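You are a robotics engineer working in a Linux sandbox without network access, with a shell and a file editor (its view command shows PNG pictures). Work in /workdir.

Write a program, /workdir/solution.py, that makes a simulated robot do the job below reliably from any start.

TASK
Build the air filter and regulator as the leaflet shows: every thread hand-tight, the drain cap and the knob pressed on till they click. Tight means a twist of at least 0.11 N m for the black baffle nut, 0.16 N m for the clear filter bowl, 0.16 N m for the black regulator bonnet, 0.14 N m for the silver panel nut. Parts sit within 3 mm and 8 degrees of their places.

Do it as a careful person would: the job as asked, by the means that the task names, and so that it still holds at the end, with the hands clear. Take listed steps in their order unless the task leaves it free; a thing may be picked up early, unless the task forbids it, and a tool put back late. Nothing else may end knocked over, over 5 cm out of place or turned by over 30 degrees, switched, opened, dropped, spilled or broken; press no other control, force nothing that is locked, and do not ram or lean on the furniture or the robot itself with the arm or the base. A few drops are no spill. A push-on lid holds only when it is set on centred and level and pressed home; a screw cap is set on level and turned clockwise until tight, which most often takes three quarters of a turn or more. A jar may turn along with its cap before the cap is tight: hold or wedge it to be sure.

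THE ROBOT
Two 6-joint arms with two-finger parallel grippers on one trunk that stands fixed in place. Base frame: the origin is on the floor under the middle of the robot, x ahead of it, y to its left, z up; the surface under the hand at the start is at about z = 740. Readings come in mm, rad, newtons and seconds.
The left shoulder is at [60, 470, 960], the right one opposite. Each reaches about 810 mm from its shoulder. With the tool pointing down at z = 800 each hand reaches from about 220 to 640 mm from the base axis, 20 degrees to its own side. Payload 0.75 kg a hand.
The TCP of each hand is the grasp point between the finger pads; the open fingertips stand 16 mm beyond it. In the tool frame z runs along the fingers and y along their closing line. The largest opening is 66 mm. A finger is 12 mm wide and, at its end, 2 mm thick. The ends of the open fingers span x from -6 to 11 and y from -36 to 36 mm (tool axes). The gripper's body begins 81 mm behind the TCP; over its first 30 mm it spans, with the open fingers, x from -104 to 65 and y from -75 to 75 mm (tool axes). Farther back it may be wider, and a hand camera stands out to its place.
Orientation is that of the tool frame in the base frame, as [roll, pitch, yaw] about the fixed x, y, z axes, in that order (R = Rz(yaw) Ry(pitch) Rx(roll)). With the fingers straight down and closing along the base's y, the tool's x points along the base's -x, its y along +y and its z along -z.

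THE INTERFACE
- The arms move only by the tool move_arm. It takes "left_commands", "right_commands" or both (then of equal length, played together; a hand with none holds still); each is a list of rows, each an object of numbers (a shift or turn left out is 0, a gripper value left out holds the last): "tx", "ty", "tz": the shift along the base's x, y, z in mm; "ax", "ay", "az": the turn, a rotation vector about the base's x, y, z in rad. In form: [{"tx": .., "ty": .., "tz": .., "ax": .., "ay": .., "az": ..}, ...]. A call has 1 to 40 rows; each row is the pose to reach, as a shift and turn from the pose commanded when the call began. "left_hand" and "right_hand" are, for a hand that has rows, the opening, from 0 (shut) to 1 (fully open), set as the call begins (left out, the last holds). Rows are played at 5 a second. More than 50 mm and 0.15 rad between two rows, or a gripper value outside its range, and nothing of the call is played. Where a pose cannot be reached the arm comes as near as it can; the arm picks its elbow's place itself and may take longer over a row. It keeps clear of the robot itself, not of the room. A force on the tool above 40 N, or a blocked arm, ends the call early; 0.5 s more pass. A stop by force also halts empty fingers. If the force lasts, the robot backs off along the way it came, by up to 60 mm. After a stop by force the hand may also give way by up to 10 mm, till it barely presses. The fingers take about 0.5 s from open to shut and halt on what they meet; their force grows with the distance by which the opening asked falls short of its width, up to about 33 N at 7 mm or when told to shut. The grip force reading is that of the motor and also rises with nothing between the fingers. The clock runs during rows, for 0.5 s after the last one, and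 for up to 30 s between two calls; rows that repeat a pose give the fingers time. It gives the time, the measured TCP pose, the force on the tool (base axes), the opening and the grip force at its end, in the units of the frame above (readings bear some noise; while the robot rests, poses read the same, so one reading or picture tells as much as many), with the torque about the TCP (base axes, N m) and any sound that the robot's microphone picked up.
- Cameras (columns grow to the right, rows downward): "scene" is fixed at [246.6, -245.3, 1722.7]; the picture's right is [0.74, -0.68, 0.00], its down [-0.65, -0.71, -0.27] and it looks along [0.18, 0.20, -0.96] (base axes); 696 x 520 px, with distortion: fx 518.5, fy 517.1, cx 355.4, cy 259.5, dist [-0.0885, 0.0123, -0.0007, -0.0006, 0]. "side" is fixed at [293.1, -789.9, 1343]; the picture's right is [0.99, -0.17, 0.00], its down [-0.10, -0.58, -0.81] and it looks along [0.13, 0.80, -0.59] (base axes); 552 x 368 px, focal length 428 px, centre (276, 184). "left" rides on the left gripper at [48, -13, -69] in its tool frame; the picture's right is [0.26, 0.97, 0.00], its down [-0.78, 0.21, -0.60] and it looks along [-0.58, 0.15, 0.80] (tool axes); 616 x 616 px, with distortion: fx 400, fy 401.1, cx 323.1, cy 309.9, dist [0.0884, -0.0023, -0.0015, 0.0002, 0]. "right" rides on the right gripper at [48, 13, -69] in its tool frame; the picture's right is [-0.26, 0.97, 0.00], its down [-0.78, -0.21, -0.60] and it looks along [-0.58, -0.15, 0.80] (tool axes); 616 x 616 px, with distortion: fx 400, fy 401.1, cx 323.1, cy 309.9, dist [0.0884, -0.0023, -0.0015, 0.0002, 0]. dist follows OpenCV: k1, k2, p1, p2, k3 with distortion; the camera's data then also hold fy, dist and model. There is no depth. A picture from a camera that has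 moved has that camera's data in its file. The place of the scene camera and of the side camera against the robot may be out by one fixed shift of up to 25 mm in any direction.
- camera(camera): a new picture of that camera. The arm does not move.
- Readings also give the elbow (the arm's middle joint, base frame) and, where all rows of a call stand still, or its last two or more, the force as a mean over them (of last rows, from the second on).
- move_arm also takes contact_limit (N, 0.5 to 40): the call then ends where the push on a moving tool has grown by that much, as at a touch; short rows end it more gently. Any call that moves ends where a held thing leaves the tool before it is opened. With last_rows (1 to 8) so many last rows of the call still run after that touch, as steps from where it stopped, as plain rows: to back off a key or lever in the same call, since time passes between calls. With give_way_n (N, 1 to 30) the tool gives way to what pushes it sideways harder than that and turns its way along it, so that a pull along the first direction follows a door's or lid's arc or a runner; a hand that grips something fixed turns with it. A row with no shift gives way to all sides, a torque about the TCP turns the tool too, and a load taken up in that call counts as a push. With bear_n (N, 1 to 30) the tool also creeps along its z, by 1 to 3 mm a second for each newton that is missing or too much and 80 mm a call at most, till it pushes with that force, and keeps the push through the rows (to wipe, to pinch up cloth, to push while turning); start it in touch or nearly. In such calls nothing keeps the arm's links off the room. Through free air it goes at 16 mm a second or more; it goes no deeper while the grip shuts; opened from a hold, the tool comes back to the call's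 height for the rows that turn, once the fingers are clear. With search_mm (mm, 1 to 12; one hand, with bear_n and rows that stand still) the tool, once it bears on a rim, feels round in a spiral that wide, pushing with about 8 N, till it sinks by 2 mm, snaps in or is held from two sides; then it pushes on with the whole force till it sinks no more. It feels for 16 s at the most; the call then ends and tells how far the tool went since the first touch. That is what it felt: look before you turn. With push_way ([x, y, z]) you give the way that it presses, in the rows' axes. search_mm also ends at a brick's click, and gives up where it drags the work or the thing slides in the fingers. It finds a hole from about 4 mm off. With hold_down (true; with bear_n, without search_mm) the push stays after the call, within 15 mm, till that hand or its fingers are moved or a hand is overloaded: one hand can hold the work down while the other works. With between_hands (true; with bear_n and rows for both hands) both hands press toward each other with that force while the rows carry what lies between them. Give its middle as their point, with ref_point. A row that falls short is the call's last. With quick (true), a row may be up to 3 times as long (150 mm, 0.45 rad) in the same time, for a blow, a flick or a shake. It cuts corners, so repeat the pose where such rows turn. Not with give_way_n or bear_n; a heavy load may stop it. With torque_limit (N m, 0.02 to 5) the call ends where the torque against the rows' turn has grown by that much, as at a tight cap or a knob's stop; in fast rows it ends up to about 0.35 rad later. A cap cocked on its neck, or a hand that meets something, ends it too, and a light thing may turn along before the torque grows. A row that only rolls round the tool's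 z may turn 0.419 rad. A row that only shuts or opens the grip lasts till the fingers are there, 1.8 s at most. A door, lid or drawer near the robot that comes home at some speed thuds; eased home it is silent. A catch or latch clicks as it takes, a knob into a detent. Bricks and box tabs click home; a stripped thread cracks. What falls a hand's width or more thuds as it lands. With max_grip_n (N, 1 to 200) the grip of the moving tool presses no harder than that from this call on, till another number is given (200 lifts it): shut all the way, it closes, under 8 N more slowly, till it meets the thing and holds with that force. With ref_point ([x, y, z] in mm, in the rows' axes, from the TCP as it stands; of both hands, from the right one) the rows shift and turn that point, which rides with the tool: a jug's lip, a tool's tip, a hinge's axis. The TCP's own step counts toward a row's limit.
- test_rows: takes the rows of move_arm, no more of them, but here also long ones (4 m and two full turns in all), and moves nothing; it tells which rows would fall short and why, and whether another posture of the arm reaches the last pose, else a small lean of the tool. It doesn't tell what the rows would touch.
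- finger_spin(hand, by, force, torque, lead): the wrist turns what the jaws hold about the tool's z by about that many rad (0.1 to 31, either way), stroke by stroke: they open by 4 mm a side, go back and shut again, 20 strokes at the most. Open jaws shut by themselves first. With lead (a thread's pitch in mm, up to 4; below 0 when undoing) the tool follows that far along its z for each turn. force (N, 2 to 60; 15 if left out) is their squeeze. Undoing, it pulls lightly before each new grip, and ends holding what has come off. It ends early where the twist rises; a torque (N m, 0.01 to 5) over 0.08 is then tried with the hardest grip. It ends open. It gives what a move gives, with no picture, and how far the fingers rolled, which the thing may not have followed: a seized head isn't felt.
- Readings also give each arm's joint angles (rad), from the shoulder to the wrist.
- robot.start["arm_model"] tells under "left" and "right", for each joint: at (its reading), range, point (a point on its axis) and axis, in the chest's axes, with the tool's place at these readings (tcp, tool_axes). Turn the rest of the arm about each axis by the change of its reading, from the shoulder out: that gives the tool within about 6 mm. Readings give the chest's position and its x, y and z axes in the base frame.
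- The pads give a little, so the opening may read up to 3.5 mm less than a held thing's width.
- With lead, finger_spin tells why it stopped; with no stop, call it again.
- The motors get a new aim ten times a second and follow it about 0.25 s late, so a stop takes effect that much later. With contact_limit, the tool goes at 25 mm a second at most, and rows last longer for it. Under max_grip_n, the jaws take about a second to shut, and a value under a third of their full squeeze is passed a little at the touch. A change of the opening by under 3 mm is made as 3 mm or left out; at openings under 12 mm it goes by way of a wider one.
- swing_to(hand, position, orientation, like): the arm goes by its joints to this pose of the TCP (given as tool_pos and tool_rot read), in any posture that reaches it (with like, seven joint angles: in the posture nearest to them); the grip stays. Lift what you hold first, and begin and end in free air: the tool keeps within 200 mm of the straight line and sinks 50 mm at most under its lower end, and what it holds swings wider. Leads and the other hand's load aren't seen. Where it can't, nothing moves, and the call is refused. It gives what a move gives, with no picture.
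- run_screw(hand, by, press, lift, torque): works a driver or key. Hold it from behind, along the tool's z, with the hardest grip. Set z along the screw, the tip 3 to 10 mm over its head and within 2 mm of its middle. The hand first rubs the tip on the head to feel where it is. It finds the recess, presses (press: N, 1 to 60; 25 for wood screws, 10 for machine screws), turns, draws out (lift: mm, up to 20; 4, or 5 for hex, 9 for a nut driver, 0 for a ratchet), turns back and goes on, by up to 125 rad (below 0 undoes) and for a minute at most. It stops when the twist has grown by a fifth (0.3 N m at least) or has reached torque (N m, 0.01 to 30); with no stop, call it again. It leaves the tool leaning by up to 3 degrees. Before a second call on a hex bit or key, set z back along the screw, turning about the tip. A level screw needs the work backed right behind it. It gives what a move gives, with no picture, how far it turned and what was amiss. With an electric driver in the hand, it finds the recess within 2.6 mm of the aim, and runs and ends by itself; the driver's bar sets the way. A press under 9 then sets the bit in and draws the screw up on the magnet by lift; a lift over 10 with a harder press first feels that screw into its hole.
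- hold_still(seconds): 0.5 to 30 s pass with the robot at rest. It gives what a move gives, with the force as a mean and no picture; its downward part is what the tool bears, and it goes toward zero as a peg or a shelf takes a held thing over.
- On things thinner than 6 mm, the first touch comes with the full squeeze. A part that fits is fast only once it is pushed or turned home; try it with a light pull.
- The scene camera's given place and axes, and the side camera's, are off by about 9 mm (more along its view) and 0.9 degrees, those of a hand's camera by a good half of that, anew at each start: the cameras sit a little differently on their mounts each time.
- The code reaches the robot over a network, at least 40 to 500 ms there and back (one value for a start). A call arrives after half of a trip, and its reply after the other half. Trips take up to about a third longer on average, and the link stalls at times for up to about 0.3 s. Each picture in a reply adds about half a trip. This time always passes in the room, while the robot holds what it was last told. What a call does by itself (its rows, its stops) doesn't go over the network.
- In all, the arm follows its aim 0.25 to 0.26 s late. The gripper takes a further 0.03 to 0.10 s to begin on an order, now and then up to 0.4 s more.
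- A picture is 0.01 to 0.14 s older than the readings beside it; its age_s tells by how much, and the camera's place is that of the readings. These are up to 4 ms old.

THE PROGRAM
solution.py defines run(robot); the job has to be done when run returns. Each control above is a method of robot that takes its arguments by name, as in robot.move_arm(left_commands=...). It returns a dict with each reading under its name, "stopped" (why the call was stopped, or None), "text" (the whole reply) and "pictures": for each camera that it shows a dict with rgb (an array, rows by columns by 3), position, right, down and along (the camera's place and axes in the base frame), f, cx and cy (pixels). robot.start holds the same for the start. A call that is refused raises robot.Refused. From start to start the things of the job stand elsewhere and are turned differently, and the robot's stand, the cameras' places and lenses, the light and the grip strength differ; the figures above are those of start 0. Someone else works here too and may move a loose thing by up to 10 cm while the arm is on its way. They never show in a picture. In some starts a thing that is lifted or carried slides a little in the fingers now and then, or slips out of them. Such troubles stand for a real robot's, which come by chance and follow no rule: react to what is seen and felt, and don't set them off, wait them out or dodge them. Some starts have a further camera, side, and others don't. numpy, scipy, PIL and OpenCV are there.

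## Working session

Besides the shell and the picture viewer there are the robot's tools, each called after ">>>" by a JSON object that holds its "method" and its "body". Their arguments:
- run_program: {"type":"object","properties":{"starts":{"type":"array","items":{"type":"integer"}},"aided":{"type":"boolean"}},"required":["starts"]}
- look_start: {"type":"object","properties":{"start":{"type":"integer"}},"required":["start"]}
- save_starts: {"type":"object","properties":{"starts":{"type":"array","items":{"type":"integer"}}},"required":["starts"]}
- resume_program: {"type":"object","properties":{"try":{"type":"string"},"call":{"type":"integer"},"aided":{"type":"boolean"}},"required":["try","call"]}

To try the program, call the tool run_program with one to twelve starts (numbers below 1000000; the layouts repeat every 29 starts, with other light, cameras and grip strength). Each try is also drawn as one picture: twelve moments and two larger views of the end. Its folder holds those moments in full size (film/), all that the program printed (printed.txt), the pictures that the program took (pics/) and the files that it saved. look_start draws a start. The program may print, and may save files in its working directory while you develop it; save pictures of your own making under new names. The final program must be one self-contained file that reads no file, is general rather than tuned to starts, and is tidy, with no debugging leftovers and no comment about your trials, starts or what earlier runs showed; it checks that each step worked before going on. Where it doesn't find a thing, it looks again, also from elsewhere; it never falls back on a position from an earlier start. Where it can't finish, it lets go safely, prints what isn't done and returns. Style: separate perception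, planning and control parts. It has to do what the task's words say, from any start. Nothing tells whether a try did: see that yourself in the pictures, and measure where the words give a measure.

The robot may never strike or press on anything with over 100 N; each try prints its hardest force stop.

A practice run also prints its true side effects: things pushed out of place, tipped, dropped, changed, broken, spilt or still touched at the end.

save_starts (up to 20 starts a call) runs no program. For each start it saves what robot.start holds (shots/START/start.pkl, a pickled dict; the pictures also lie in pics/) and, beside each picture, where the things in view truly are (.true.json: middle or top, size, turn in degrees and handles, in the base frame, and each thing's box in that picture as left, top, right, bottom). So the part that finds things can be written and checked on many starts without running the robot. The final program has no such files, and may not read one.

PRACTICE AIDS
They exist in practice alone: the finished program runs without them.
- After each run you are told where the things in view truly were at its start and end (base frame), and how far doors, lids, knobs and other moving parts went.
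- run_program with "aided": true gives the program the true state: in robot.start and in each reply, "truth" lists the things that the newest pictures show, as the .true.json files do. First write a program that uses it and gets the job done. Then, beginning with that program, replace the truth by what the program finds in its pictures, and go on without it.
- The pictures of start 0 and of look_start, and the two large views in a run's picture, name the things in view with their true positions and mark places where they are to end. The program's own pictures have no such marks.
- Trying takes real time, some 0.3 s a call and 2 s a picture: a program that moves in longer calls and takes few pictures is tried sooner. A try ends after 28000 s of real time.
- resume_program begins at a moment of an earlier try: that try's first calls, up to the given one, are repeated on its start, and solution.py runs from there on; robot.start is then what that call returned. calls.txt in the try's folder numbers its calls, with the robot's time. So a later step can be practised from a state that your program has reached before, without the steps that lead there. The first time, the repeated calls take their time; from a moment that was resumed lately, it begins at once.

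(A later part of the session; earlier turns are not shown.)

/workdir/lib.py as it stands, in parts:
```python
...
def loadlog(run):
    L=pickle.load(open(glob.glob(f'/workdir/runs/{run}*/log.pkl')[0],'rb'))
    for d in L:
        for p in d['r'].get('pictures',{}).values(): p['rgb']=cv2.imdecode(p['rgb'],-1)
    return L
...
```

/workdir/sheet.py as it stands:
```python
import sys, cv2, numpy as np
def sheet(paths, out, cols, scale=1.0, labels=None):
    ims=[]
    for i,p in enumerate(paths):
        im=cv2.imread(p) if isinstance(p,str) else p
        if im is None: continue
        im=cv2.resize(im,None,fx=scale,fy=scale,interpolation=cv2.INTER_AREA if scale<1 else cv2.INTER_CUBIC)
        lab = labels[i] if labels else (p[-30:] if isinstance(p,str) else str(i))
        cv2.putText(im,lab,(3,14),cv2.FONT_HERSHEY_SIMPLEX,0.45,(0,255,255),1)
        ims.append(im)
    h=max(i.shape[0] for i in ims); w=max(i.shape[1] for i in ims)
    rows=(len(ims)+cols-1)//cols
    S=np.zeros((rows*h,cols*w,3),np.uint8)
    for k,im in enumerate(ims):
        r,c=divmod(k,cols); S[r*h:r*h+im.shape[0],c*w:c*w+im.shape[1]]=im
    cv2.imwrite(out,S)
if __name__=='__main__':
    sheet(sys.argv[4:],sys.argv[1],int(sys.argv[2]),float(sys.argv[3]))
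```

>>> {"method": "resume_program", "body": {"try": "028_start0", "call": 342, "aided": true}}

```text
start 0: the program ran to its end; ended at 640 s after 92 calls; force stops 0; side effects: fr baffle is still touched; picture: runs/029_start0/film.png
truly, at the start (base frame, mm): red bowl seal middle [345.0, 70.0, 761.0], turned -90.0 degrees; white swirl vane middle [345.0, 150.0, 758.0], turned -90.0 degrees; bronze filter element middle [345.0, 225.0, 768.0], turned -90.0 degrees; black bowl guard middle [465.0, 225.0, 782.0], turned -90.0 degrees; small valve spring middle [379.0, -295.0, 763.0], turned -123.0 degrees; brass poppet middle [414.0, -179.0, 767.0], turned 104.0 degrees; white valve seat middle [345.0, -350.0, 763.0], turned -90.0 degrees; black diaphragm middle [285.0, -377.0, 755.0], turned -58.0 degrees; green main spring middle [308.0, -112.0, 768.0], turned 42.0 degrees; steel spring button middle [562.0, -354.0, 759.0], turned 127.0 degrees; black baffle nut middle [423.0, 87.0, 759.0], turned -124.0 degrees; clear filter bowl middle [540.0, 140.0, 800.0], turned -90.0 degrees; orange drain cap middle [430.0, 145.0, 759.0], turned -90.0 degrees; black regulator bonnet middle [499.0, -386.0, 778.0], turned -69.0 degrees; silver panel nut middle [631.0, -289.0, 745.0], turned -159.0 degrees; blue adjusting knob middle [587.0, -120.0, 767.0], turned -140.0 degrees
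truly, at the end (base frame, mm): red bowl seal middle [490.0, -18.0, 804.0], turned -108.0 degrees; white swirl vane middle [490.0, -16.0, 822.0], turned -140.0 degrees; bronze filter element middle [490.0, -17.0, 844.0], turned -158.0 degrees; black bowl guard middle [465.0, 225.0, 782.0], turned -90.0 degrees; small valve spring middle [490.0, -109.0, 821.0], turned 4.0 degrees; brass poppet middle [556.0, -65.0, 760.0], turned 161.0 degrees; white valve seat middle [581.0, -54.0, 766.0], turned -85.0 degrees; black diaphragm middle [647.0, -59.0, 749.0], turned -39.0 degrees; green main spring middle [308.0, -112.0, 768.0], turned 41.0 degrees; steel spring button middle [562.0, -354.0, 759.0], turned 126.0 degrees; black baffle nut middle [490.0, -17.0, 871.0], turned 164.0 degrees; clear filter bowl middle [540.0, 140.0, 800.0], turned -90.0 degrees; orange drain cap middle [430.0, 145.0, 759.0], turned -90.0 degrees; black regulator bonnet middle [504.0, -385.0, 778.0], turned 14.0 degrees; silver panel nut middle [631.0, -289.0, 745.0], turned -159.0 degrees; blue adjusting knob middle [590.0, -122.0, 767.0], turned -144.0 degrees
resumed [np.float64(0.3), np.float64(0.3)]
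  349 0 [True, True] [  0.   -0.1 112.1  -0.1   0.1] (873.0, 167.0, 0) [0.3 0.2 0.9]
  358 1 [True, True] [  0.1  -0.  111.9   0.    0.2] (873.0, 103.0, 0) [-0.1  0.9  0.1]
!! 362 move_arm heard: thud
  367 2 [True, True] [  0.   -0.  111.8  -0.1   0.1] (873.0, 32.0, 0) [ 0.5  0.5 -0.2]
  376 3 [True, True] [  0.   -0.1 111.6   0.9  -0. ] (873.0, -41.0, 0) [-0.5 -0.2 -0.6]
  385 4 [True, True] [  0.   -0.1 111.3  -0.1   0.1] (872.0, -112.0, 0) [-0.4 -0.3  0.4]
  394 5 [True, True] [  0.1  -0.1 111.2   0.3   0.1] (872.0, 176.0, 0) [-0.1  0.6 -0.3]
  403 6 [True, True] [  0.   -0.  110.9  -0.1   0.1] (872.0, 107.0, 0) [-0.6 -0.2  0. ]
  412 7 [True, True] [  0.   -0.  110.7   0.1   0.1] (872.0, 35.0, 0) [0.5 0.4 1.8]
  421 8 [True, True] [  0.1  -0.1 110.5  -0.    0.2] (872.0, -36.0, 0) [ 0.2  1.4 -0.2]
  430 9 [True, True] [  0.1  -0.  110.2   0.1   0.1] (871.0, -111.0, 0) [-0.8 -0.6  0.4]
  434 (871.0, 164.0, 0)
CHECK turned 434
```

```bash
cd /workdir && python3 - <<'EOF'
from lib import *
ims=[];lab=[]
for run,ns in (('028',(311,321,341)),('029',(349,357,358,366,367))):
    for d in loadlog(run):
        if d.get('n') in ns and d['f']=='camera':
            h=d['k']['camera']; ims.append(d['r']['pictures'][h]['rgb'][...,::-1].copy()); lab.append('%d %s'%(d['n'],h))
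sheet(ims,'v/a.png',4,0.75,lab)
for d in loadlog('029'):
    if d.get('n',0)<368 and d['f']=='move_arm': print(d['n'],d['r']['time_s'],d['r']['right_tool_pos'],d['r']['right_ft_force'],d['r']['left_ft_force'])
    if d.get('n',0)<368 and d['f']=='camera' and d['k']['camera']=='scene': print([(t['name'].split()[-1],t['centre'],t['tilt']) for t in d['r']['truth'] if t['name'].split()[-1] in('seat','diaphragm','poppet')])
EOF
```

```text
343 466.9 [442.3, -161.6, 949.8] [1.3, -0.9, 3.5] [-4.3, 3.5, -0.6]
344 468.0 [442.3, -161.6, 949.8] [1.0, -0.1, 4.1] [13.2, -11.3, 2.7]
345 472.6 [442.2, -161.6, 949.8] [1.8, 0.3, 3.5] [-10.2, 14.6, -0.4]
346 473.8 [442.2, -161.6, 949.7] [0.7, -0.8, 4.4] [-11.1, 16.6, -1.4]
[('seat', [489.0, -110.0, 827.0], 0), ('diaphragm', [489.0, -110.0, 846.0], 0)]
350 477.5 [442.2, -161.6, 949.7] [1.2, -1.4, 3.6] [-4.9, 5.4, 1.7]
351 483.7 [442.2, -161.6, 949.7] [1.0, -0.4, 3.1] [-14.0, 10.9, 1.4]
352 484.4 [442.2, -161.6, 949.7] [1.3, 0.3, 4.0] [-15.0, 10.8, 0.5]
353 486.2 [442.2, -161.6, 949.7] [0.4, -0.5, 4.5] [10.2, -7.7, 2.2]
354 490.8 [442.2, -161.6, 949.7] [0.9, -1.3, 4.5] [-10.6, 14.6, -0.6]
355 491.9 [442.2, -161.6, 949.7] [1.2, -0.9, 2.8] [-10.1, 16.6, -1.4]
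[('seat', [489.0, -110.0, 827.0], 0), ('diaphragm', [489.0, -110.0, 846.0], 0)]
359 495.3 [442.2, -161.6, 949.7] [1.6, -0.3, 3.2] [-9.2, 14.9, 0.7]
360 499.9 [442.2, -161.6, 949.7] [1.6, -1.3, 3.9] [-16.3, 12.5, 1.7]
361 500.8 [442.2, -161.6, 949.7] [0.8, -0.3, 3.4] [-13.7, 11.0, 2.0]
362 502.2 [442.2, -161.6, 949.6] [1.4, -0.4, 2.9] [-10.4, 8.1, 0.7]
363 506.7 [442.1, -161.6, 949.6] [1.1, -0.5, 3.7] [-10.0, 13.2, -0.3]
364 507.9 [442.1, -161.6, 949.6] [0.7, -0.7, 3.9] [-10.3, 17.1, -0.3]
[('poppet', [556.0, -65.0, 760.0], 90), ('seat', [581.0, -54.0, 766.0], 90), ('diaphragm', [647.0, -59.0, 749.0], 140)]
```

View /workdir/v/a.png

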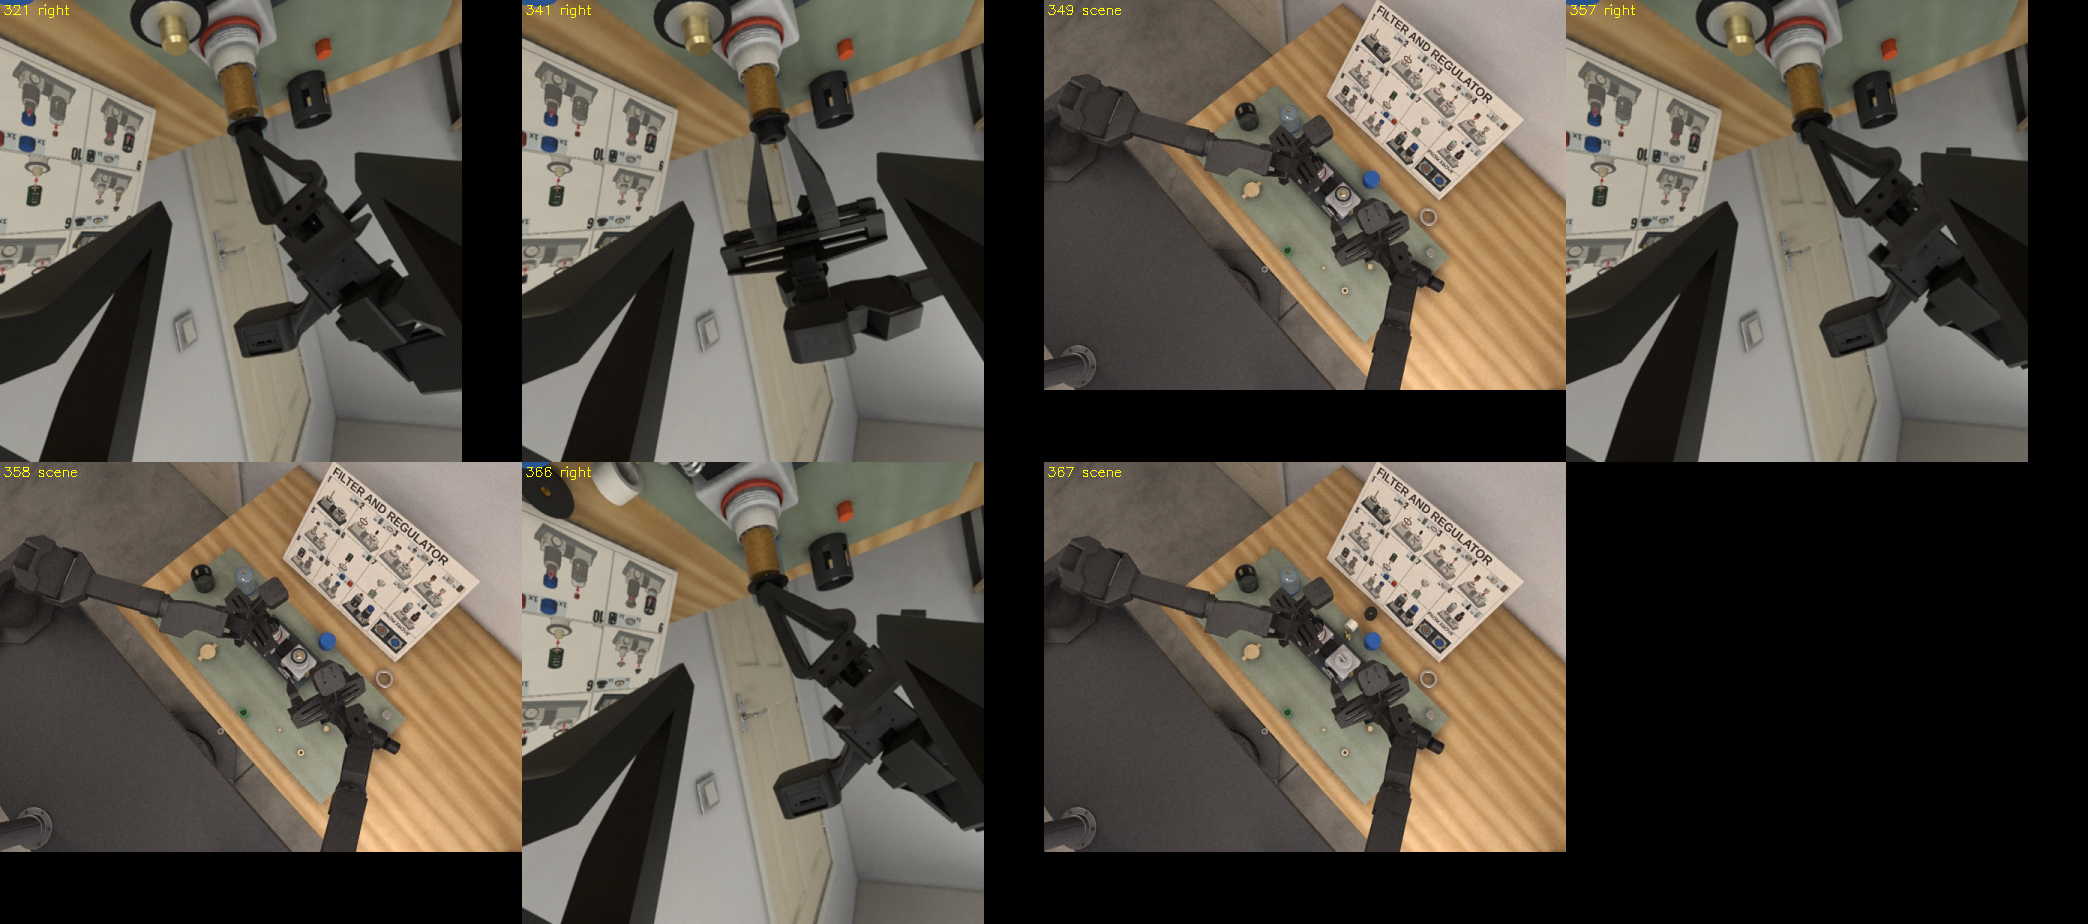

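```bash
cd /workdir; wc -l src/*.py dev/*.py | tail -50
```

```text
    37 dev/ba.py
    64 dev/base.py
     9 dev/cl.py
    21 dev/col.py
     8 dev/col2.py
    28 dev/e1.py
    24 dev/e10.py
    17 dev/e11.py
    22 dev/e12.py
     9 dev/e13.py
    15 dev/e14.py
    25 dev/e15.py
    16 dev/e16.py
    17 dev/e17.py
    30 dev/e18.py
    22 dev/e19.py
    34 dev/e2.py
    23 dev/e3.py
    19 dev/e4.py
    24 dev/e5.py
    26 dev/e6.py
    13 dev/e7.py
    16 dev/e8.py
    21 dev/e9.py
     5 dev/ed.py
   141 dev/eng.py
    20 dev/fake.py
    26 dev/find.py
    18 dev/fing.py
    71 dev/fing2.py
    65 dev/fing3.py
    32 dev/fix0.py
    16 dev/fix1.py
    12 dev/fix2.py
    23 dev/fix3.py
    37 dev/fix4.py
    15 dev/grip1.py
    12 dev/grip2.py
     0 dev/grip_boxes.py
    30 dev/lag1.py
    91 dev/old_head.py
    44 dev/parts0.py
    57 dev/parts1.py
    25 dev/parts2.py
    23 dev/parts3.py
    15 dev/plan1.py
    83 dev/rec.py
    19 dev/show.py
    28 dev/tune.py
  3165 total
```

```bash
cd /workdir; cat src/00_head.py src/10_robot.py src/20_shapes.py
```

```text
"""Assemble the air filter and regulator shown on the leaflet."""
from dataclasses import dataclass
from functools import cached_property, lru_cache, partial, reduce
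from itertools import combinations, product

import cv2
import numpy as np
from scipy.spatial import ConvexHull
from scipy.spatial.transform import Rotation

# =====================================================================================
# Geometry (mm, rad; poses are 4 x 4 matrices)
# =====================================================================================

UP = np.array([0.0, 0.0, 1.0])


def unit(v):
    v = np.asarray(v, float)
    return v / np.maximum(np.linalg.norm(v, axis=-1, keepdims=True), 1e-12)


def turn(rotvec):
    return cv2.Rodrigues(np.asarray(rotvec, float))[0]


def turn_of(rotation):
    return Rotation.from_matrix(rotation).as_rotvec()


def about_axis(axis, angles):
    """The rotation about a coordinate axis, for one angle or many."""
    a, b = (axis + 1) % 3, (axis + 2) % 3
    rotation = np.zeros(np.shape(angles) + (3, 3))
    rotation[..., axis, axis] = 1
    rotation[..., a, a] = rotation[..., b, b] = np.cos(angles)
    rotation[..., b, a] = np.sin(angles)
    rotation[..., a, b] = -rotation[..., b, a]
    return rotation


about_y, about_z = partial(about_axis, 1), partial(about_axis, 2)


def turn_between(a, b):
    """The smallest rotation that takes the direction a to the direction b."""
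    axis = np.cross(a, b)
    if np.linalg.norm(axis) < 1e-9:
        return np.eye(3) if np.dot(a, b) > 0 else turn(np.pi * unit(np.cross(a, [0.6, 0.8, 0.1])))
    return turn(unit(axis) * angle_between(a, b))


def angle_between(a, b):
    return float(np.arctan2(np.linalg.norm(np.cross(a, b)), np.dot(a, b)))


def wrap(angle):
    return (angle + np.pi) % (2 * np.pi) - np.pi


def frame(position=(0, 0, 0), rotation=np.eye(3)):
    pose = np.zeros(np.broadcast_shapes(np.shape(position)[:-1], np.shape(rotation)[:-2]) + (4, 4))
    pose[..., :3, :3], pose[..., :3, 3], pose[..., 3, 3] = rotation, position, 1
    return pose


def inverse(pose):
    back = np.swapaxes(pose[..., :3, :3], -1, -2)
    return frame(-(back @ pose[..., :3, 3:])[..., 0], back)


def apply(pose, points):
    return np.asarray(points, float) @ pose[:3, :3].T + pose[:3, 3]


def pointing(position, way):
    """The frame whose z points this way and whose y is level."""
    return frame(position, about_z(np.arctan2(way[1], way[0])) @ about_y(angle_between(way, UP)))


def nudged(pose, step):
    """The pose shifted by step[:3] and turned about its origin by step[3:], in outer axes."""
    return frame(pose[:3, 3] + step[:3], turn(step[3:]) @ pose[:3, :3])


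def shifted(pose, shift):
    return frame(pose[..., :3, 3] + shift, pose[..., :3, :3])


def difference(pose, origin):
    """The step for which nudged(origin, step) is pose."""
    return np.r_[pose[:3, 3] - origin[:3, 3], turn_of(pose[:3, :3] @ origin[:3, :3].T)]


def swung(pose, pivot, rotation):
    """The pose turned about a point."""
    return frame(pivot + rotation @ (pose[:3, 3] - pivot), rotation @ pose[:3, :3])


# =====================================================================================
# The robot's arms
# =====================================================================================

HANDS = ("left", "right")
UPPER_ARM, FOREARM, WRIST_TO_TCP, ELBOW_BEND = 305.85, 300.0, 199.75, 0.196
SHOULDER = {"left": np.array([60.0, 470.0, 960.0]), "right": np.array([60.0, -470.0, 960.0])}
SENSE = {"left": -1.0, "right": 1.0}
JOINT_RANGE = np.array([[-2.9, -1.6, 0.5, -2.9, 0.2, -3.0], [2.9, 1.205, 2.85, 2.9, 2.1, 3.0]])
LEAST_BEND = 0.3
FULL_OPENING = 66.0


def joint_steps(hand, joints):
    """The frame of each joint in that of the joint before it, and last the tool's."""
    waist, shoulder, elbow, forearm, wrist, roll = np.moveaxis(joints, -1, 0)
    sense = SENSE[hand]
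    return [frame(SHOULDER[hand], about_z(sense * waist)),
            frame(rotation=about_y(shoulder + ELBOW_BEND)),
            frame((0, 0, UPPER_ARM), about_y(elbow - ELBOW_BEND)),
            frame((0, 0, FOREARM), about_z(sense * forearm)),
            frame(rotation=about_y(wrist)),
            frame(rotation=about_z(sense * roll)),
            frame((0, 0, WRIST_TO_TCP))]


def tool_at(hand, joints):
    return reduce(np.matmul, joint_steps(hand, joints))


def joints_for(hand, tools):
    """The joint angles for one tool pose or many. Where it is too far, the arm stretches toward it."""
    x, y, z = np.moveaxis(tools[..., :3, 3] - tools[..., :3, 2] * WRIST_TO_TCP - SHOULDER[hand], -1, 0)
    bend = np.arccos(np.clip((x * x + y * y + z * z - UPPER_ARM ** 2 - FOREARM ** 2)
                             / (2 * UPPER_ARM * FOREARM), -1, np.cos(LEAST_BEND)))
    heading = np.arctan2(y, x)
    lean = (np.arctan2(np.hypot(x, y), z)
            - np.arctan2(FOREARM * np.sin(bend), UPPER_ARM + FOREARM * np.cos(bend)))
    rest = about_y(-lean - bend) @ about_z(-heading) @ tools[..., :3, :3]
    sense = SENSE[hand]
    return np.stack([sense * heading, lean - ELBOW_BEND, bend + ELBOW_BEND,
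                     sense * np.arctan2(rest[..., 1, 2], rest[..., 0, 2]),
                     np.arccos(np.clip(rest[..., 2, 2], -1, 1)),
                     sense * np.arctan2(rest[..., 2, 1], -rest[..., 2, 0])], -1)


def joint_room(joints):
    """How far the joints are from the nearest end of their ranges."""
    return np.minimum(joints - JOINT_RANGE[0], JOINT_RANGE[1] - joints).min(-1)


def tool_jacobian(hand, joints):
    tool = tool_at(hand, joints)
    return np.array([difference(near, tool) for near in tool_at(hand, joints + 1e-5 * np.eye(6))]).T / 1e-5


def tool_axes(heading, tilt):
    """The tool pointing down, then tilted toward the heading, with its closing line level."""
    return about_z(heading) @ about_y(np.pi - tilt)


def read_pose(reply, hand):
    rotation = Rotation.from_euler("xyz", reply[hand + "_tool_rot"]).as_matrix()
    return frame(reply[hand + "_tool_pos"], rotation)


# =====================================================================================
# Perception: shapes. Each gives the edges that an eye could see, and says what it hides.
# An outline is an array [n, 3, 3] of point, direction along the edge and way out.
# Lumps are clouds of points whose convex hulls make up the shape.
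# A column is a row of x, y, heading, half length, half width, corner radius and top.
# =====================================================================================

def moved_outline(pose, outline):
    outline = outline @ pose[:3, :3].T
    outline[:, 0] += pose[:3, 3]
    return outline


def line_outline(start, end, outward, gap):
    start, end = np.asarray(start, float), np.asarray(end, float)
    count = int(np.clip(np.linalg.norm(end - start) / gap, 2, 24))
    outline = np.empty((count, 3, 3))
    outline[:, 0] = start + np.outer((np.arange(count) + 0.5) / count, end - start)
    outline[:, 1] = (end - start) / np.linalg.norm(end - start)
    outline[:, 2] = outward
    return outline


def beside(columns, points):
    """How far each point lies outside each column, seen from above."""
    x, y, heading, length, width, rounding, _ = columns.T
    dx, dy = points[..., :1] - x, points[..., 1:2] - y
    along = np.abs(dx * np.cos(heading) + dy * np.sin(heading)) - length + rounding
    across = np.abs(dy * np.cos(heading) - dx * np.sin(heading)) - width + rounding
    return (np.hypot(np.maximum(along, 0), np.maximum(across, 0))
            + np.minimum(np.maximum(along, across), 0) - rounding)


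class Turned:
    """A solid of revolution. The profile runs up its outside, in rows of radius, height
    and whether an edge shows there."""

    def __init__(self, profile, pose=None):
        profile = np.array(profile, float)
        self.profile, self.shows = profile[:, :2], profile[:, 2] > 0
        self.pose = np.eye(4) if pose is None else pose
        self.slopes = np.diff(self.profile, axis=0)
        self.normals = unit(self.slopes[:, ::-1] * [1, -1])

    def outline(self, eye, gap):
        eye = apply(inverse(self.pose), eye)
        pieces = []
        for i in np.flatnonzero(self.shows):
            radius, height = self.profile[i]
            out = unit(self.normals[max(i - 1, 0):i + 1].sum(0))
            angles = np.linspace(0, 2 * np.pi, int(np.clip(6.3 * radius / gap, 10, 48)), False)
            ring = np.c_[np.cos(angles), np.sin(angles), 0 * angles]
            pieces.append(np.stack([ring * radius + UP * height, ring[:, [1, 0, 2]] * [-1, 1, 0],
                                    ring * out[0] + UP * out[1]], 1))
        for (radius, height), (wider, higher), out in zip(self.profile, self.slopes, self.normals):
            if higher < 1.5:
                continue
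            cosine = (radius + (eye[2] - height) * wider / higher) / np.hypot(eye[0], eye[1])
            for side in (1, -1) if abs(cosine) < 1 else ():
                way = about_z(np.arctan2(eye[1], eye[0]) + side * np.arccos(cosine))[:, 0]
                start = way * radius + UP * height
                pieces.append(line_outline(start, start + way * wider + UP * higher,
                                           way * out[0] + UP * out[1], gap))
        return moved_outline(self.pose, np.vstack(pieces))

    def crossings(self, points, eye):
        """How far toward the eye (0 to 1) each point's ray meets each band of the profile."""
        back = inverse(self.pose)
        points = apply(back, points)
        rays = apply(back, eye) - points
        (x, y, z), (dx, dy, dz) = points.T[:, :, None], rays.T[:, :, None]
        radius, height = self.profile[:-1].T
        wider, higher = self.slopes.T
        with np.errstate(all="ignore"):
            flat = (height - z) / dz
            across = (np.hypot(x + flat * dx, y + flat * dy) - radius) / wider
            found = [np.where((higher == 0) & (across >= 0) & (across <= 1), flat, -1)]
            slope = wider / higher
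            here = radius + slope * (z - height)
            a = dx * dx + dy * dy - (slope * dz) ** 2
            b = x * dx + y * dy - here * slope * dz
            root = np.sqrt(b * b - a * (x * x + y * y - here * here))
            for share in ((-b - root) / a, (-b + root) / a):
                up = (z + share * dz - height) / higher
                found.append(np.where((up >= 0) & (up <= 1), share, -1))
        return np.max(found, axis=0)

    def hides(self, points, eye):
        return (self.crossings(points, eye) > 0).any(1)

    @cached_property
    def rings(self):
        """Points round each row of the profile."""
        circle = about_z(np.linspace(0, 2 * np.pi, 20, False))[:, :, 0]
        return apply(self.pose, np.array([circle * radius + UP * height for radius, height in self.profile]))

    @cached_property
    def lumps(self):
        return [self.rings[i:i + 2].reshape(-1, 3) for i in np.flatnonzero(self.slopes[:, 1] > 0)]

    def columns(self, pose):
        pose, columns = pose @ self.pose, []
        axis = pose[:3, 2]
        lying, standing = np.hypot(axis[0], axis[1]), abs(axis[2])
        for (radius, height), (wider, higher) in zip(self.profile, self.slopes):
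            if higher > 1:
                radius = max(radius, radius + wider)
                x, y, z = apply(pose, UP * (height + higher / 2))
                columns.append((x, y, np.arctan2(axis[1], axis[0]), higher / 2 * lying + radius * standing,
                                radius, radius * standing, z + higher / 2 * standing + radius * lying))
        return columns


class Block:
    """A box with rounded edges, which show only where they are its outline."""

    def __init__(self, low, high, rounding):
        self.low, self.high = np.array(low, float), np.array(high, float)
        self.rounding = rounding
        self.lumps = [np.array(list(product(*np.linspace(low, high, 5).T)))]

    def outline(self, eye, gap):
        low, high = self.low + self.rounding, self.high - self.rounding
        pieces = [np.empty((0, 3, 3))]
        for axis, first, second in product(range(3), (-1, 1), (-1, 1)):
            along = np.eye(3)[axis]
            faces = np.eye(3)[[(axis + 1) % 3, (axis + 2) % 3]] * [[first], [second]]
            corner = faces.sum(0)
            start = np.where(corner > 0, high, low)
            view = (eye - start) * (1 - along)
            if np.prod(faces @ view - self.rounding) < 0:
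                out = np.cross(along, view)
                out = unit(out * np.sign(out @ corner) + unit(view) * self.rounding)
                start = start + out * self.rounding
                pieces.append(line_outline(start, start + along * (high - low), out, gap))
        return np.vstack(pieces)

    def hides(self, points, eye):
        with np.errstate(all="ignore"):
            a = (self.low + 0.4 * self.rounding - points) / (eye - points)
            b = (self.high - 0.4 * self.rounding - points) / (eye - points)
        return np.maximum(np.minimum(a, b).max(1), 0) < np.minimum(np.maximum(a, b).min(1), 1)

    def columns(self, pose):
        half = (self.high - self.low) / 2
        x, y, top = apply(pose, self.low + half * [1, 1, 2])
        return [(x, y, np.arctan2(pose[1, 0], pose[0, 0]), half[0], half[1], self.rounding, top)]


class Hull:
    """A convex solid, of which only the listed edges (start, end, way out) are looked for."""

    def __init__(self, corners, edges=()):
        self.corners, self.edges = np.asarray(corners, float), edges
        self.faces = np.unique(ConvexHull(self.corners).equations.round(6), axis=0)

    def outline(self, eye, gap):
        return np.vstack([np.empty((0, 3, 3))] + [line_outline(*edge, gap) for edge in self.edges])

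    def hides(self, points, eye, margin=0.6):
        outside = points @ self.faces[:, :3].T + self.faces[:, 3] - margin
        leaving = (eye - points) @ self.faces[:, :3].T
        with np.errstate(all="ignore"):
            share = -outside / leaving
        return (np.where(leaving < 0, share, 0).max(1, initial=0)
                < np.where(leaving > 0, share, 1).min(1, initial=1))

    def columns(self, pose):
        return Block(self.corners.min(0), self.corners.max(0), 0).columns(pose)

    @cached_property
    def lumps(self):
        return [self.skin(12)]

    def skin(self, gap):
        """The corners, and points about a gap apart between them."""
        between = np.vstack([np.linspace(a, b, int(np.linalg.norm(b - a) / gap) + 2)
                             for a, b in combinations(self.corners, 2)])
        between = between[(between @ self.faces[:, :3].T + self.faces[:, 3]).max(1) > -0.5]
        _, firsts = np.unique(np.floor(between / gap), axis=0, return_index=True)
        return np.vstack([self.corners, between[firsts]])


def prism(section, low, high):
    """A hull with this section in x and z, from low to high in y."""
    return Hull([(x, y, z) for x, z in section for y in (low, high)])


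FINGER_BLADE = [(7.2, 0, 17), (7.2, 1.7, 17), (-2.55, 0, 16.8), (-2.55, 1.7, 16.8), (18, 25, -38),
                (18, 5, -38), (-30, 8, -58), (-30, 28, -58), (10, 8, -66)]
FINGER_KNUCKLE = [(15, 4, -28), (15, 23, -28), (24, 4, -36), (24, 25, -36), (27, 4, -47),
                  (27, 26, -47), (23, 5, -75), (23, 26, -75), (-22, 5, -75), (-22, 26, -75)]
FINGER_EDGES = [((7.2, 0, 17), (-2.55, -0.1, 16.8)), ((-2.55, -0.1, 16.8), (-18.5, 4.33, -26.6)),
                ((7.2, 1.7, 17), (11.85, 12.25, -6.6))]
GRIPPER_SHAPES = {hand: [
    prism([(-22, -75), (24, -75), (24, -103), (-22, -103)], -75, 75),
    prism([(54, -69), (64, -81), (47, -94), (41, -77)], 3 * SENSE[hand], 24 * SENSE[hand]),
    prism([(-60, -105), (-100, -100), (-112, -128), (-75, -141)], -23, 23),
    prism([(-35, -103), (26, -103), (26, -215), (-35, -215)], -30, 30)] for hand in HANDS}


@lru_cache(maxsize=64)
def finger_shapes(opening):
    """Both fingers in the tool frame."""
    shapes = []
    for side in (1, -1):
        blade, knuckle, edges = ((np.array(corners) + [0, opening / 2, 0]) * [1, side, 1]
                                 for corners in (FINGER_BLADE, FINGER_KNUCKLE, FINGER_EDGES))
        shapes += [Hull(blade, [(start, end, np.zeros(3)) for start, end in edges]), Hull(knuckle)]
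    return shapes
```

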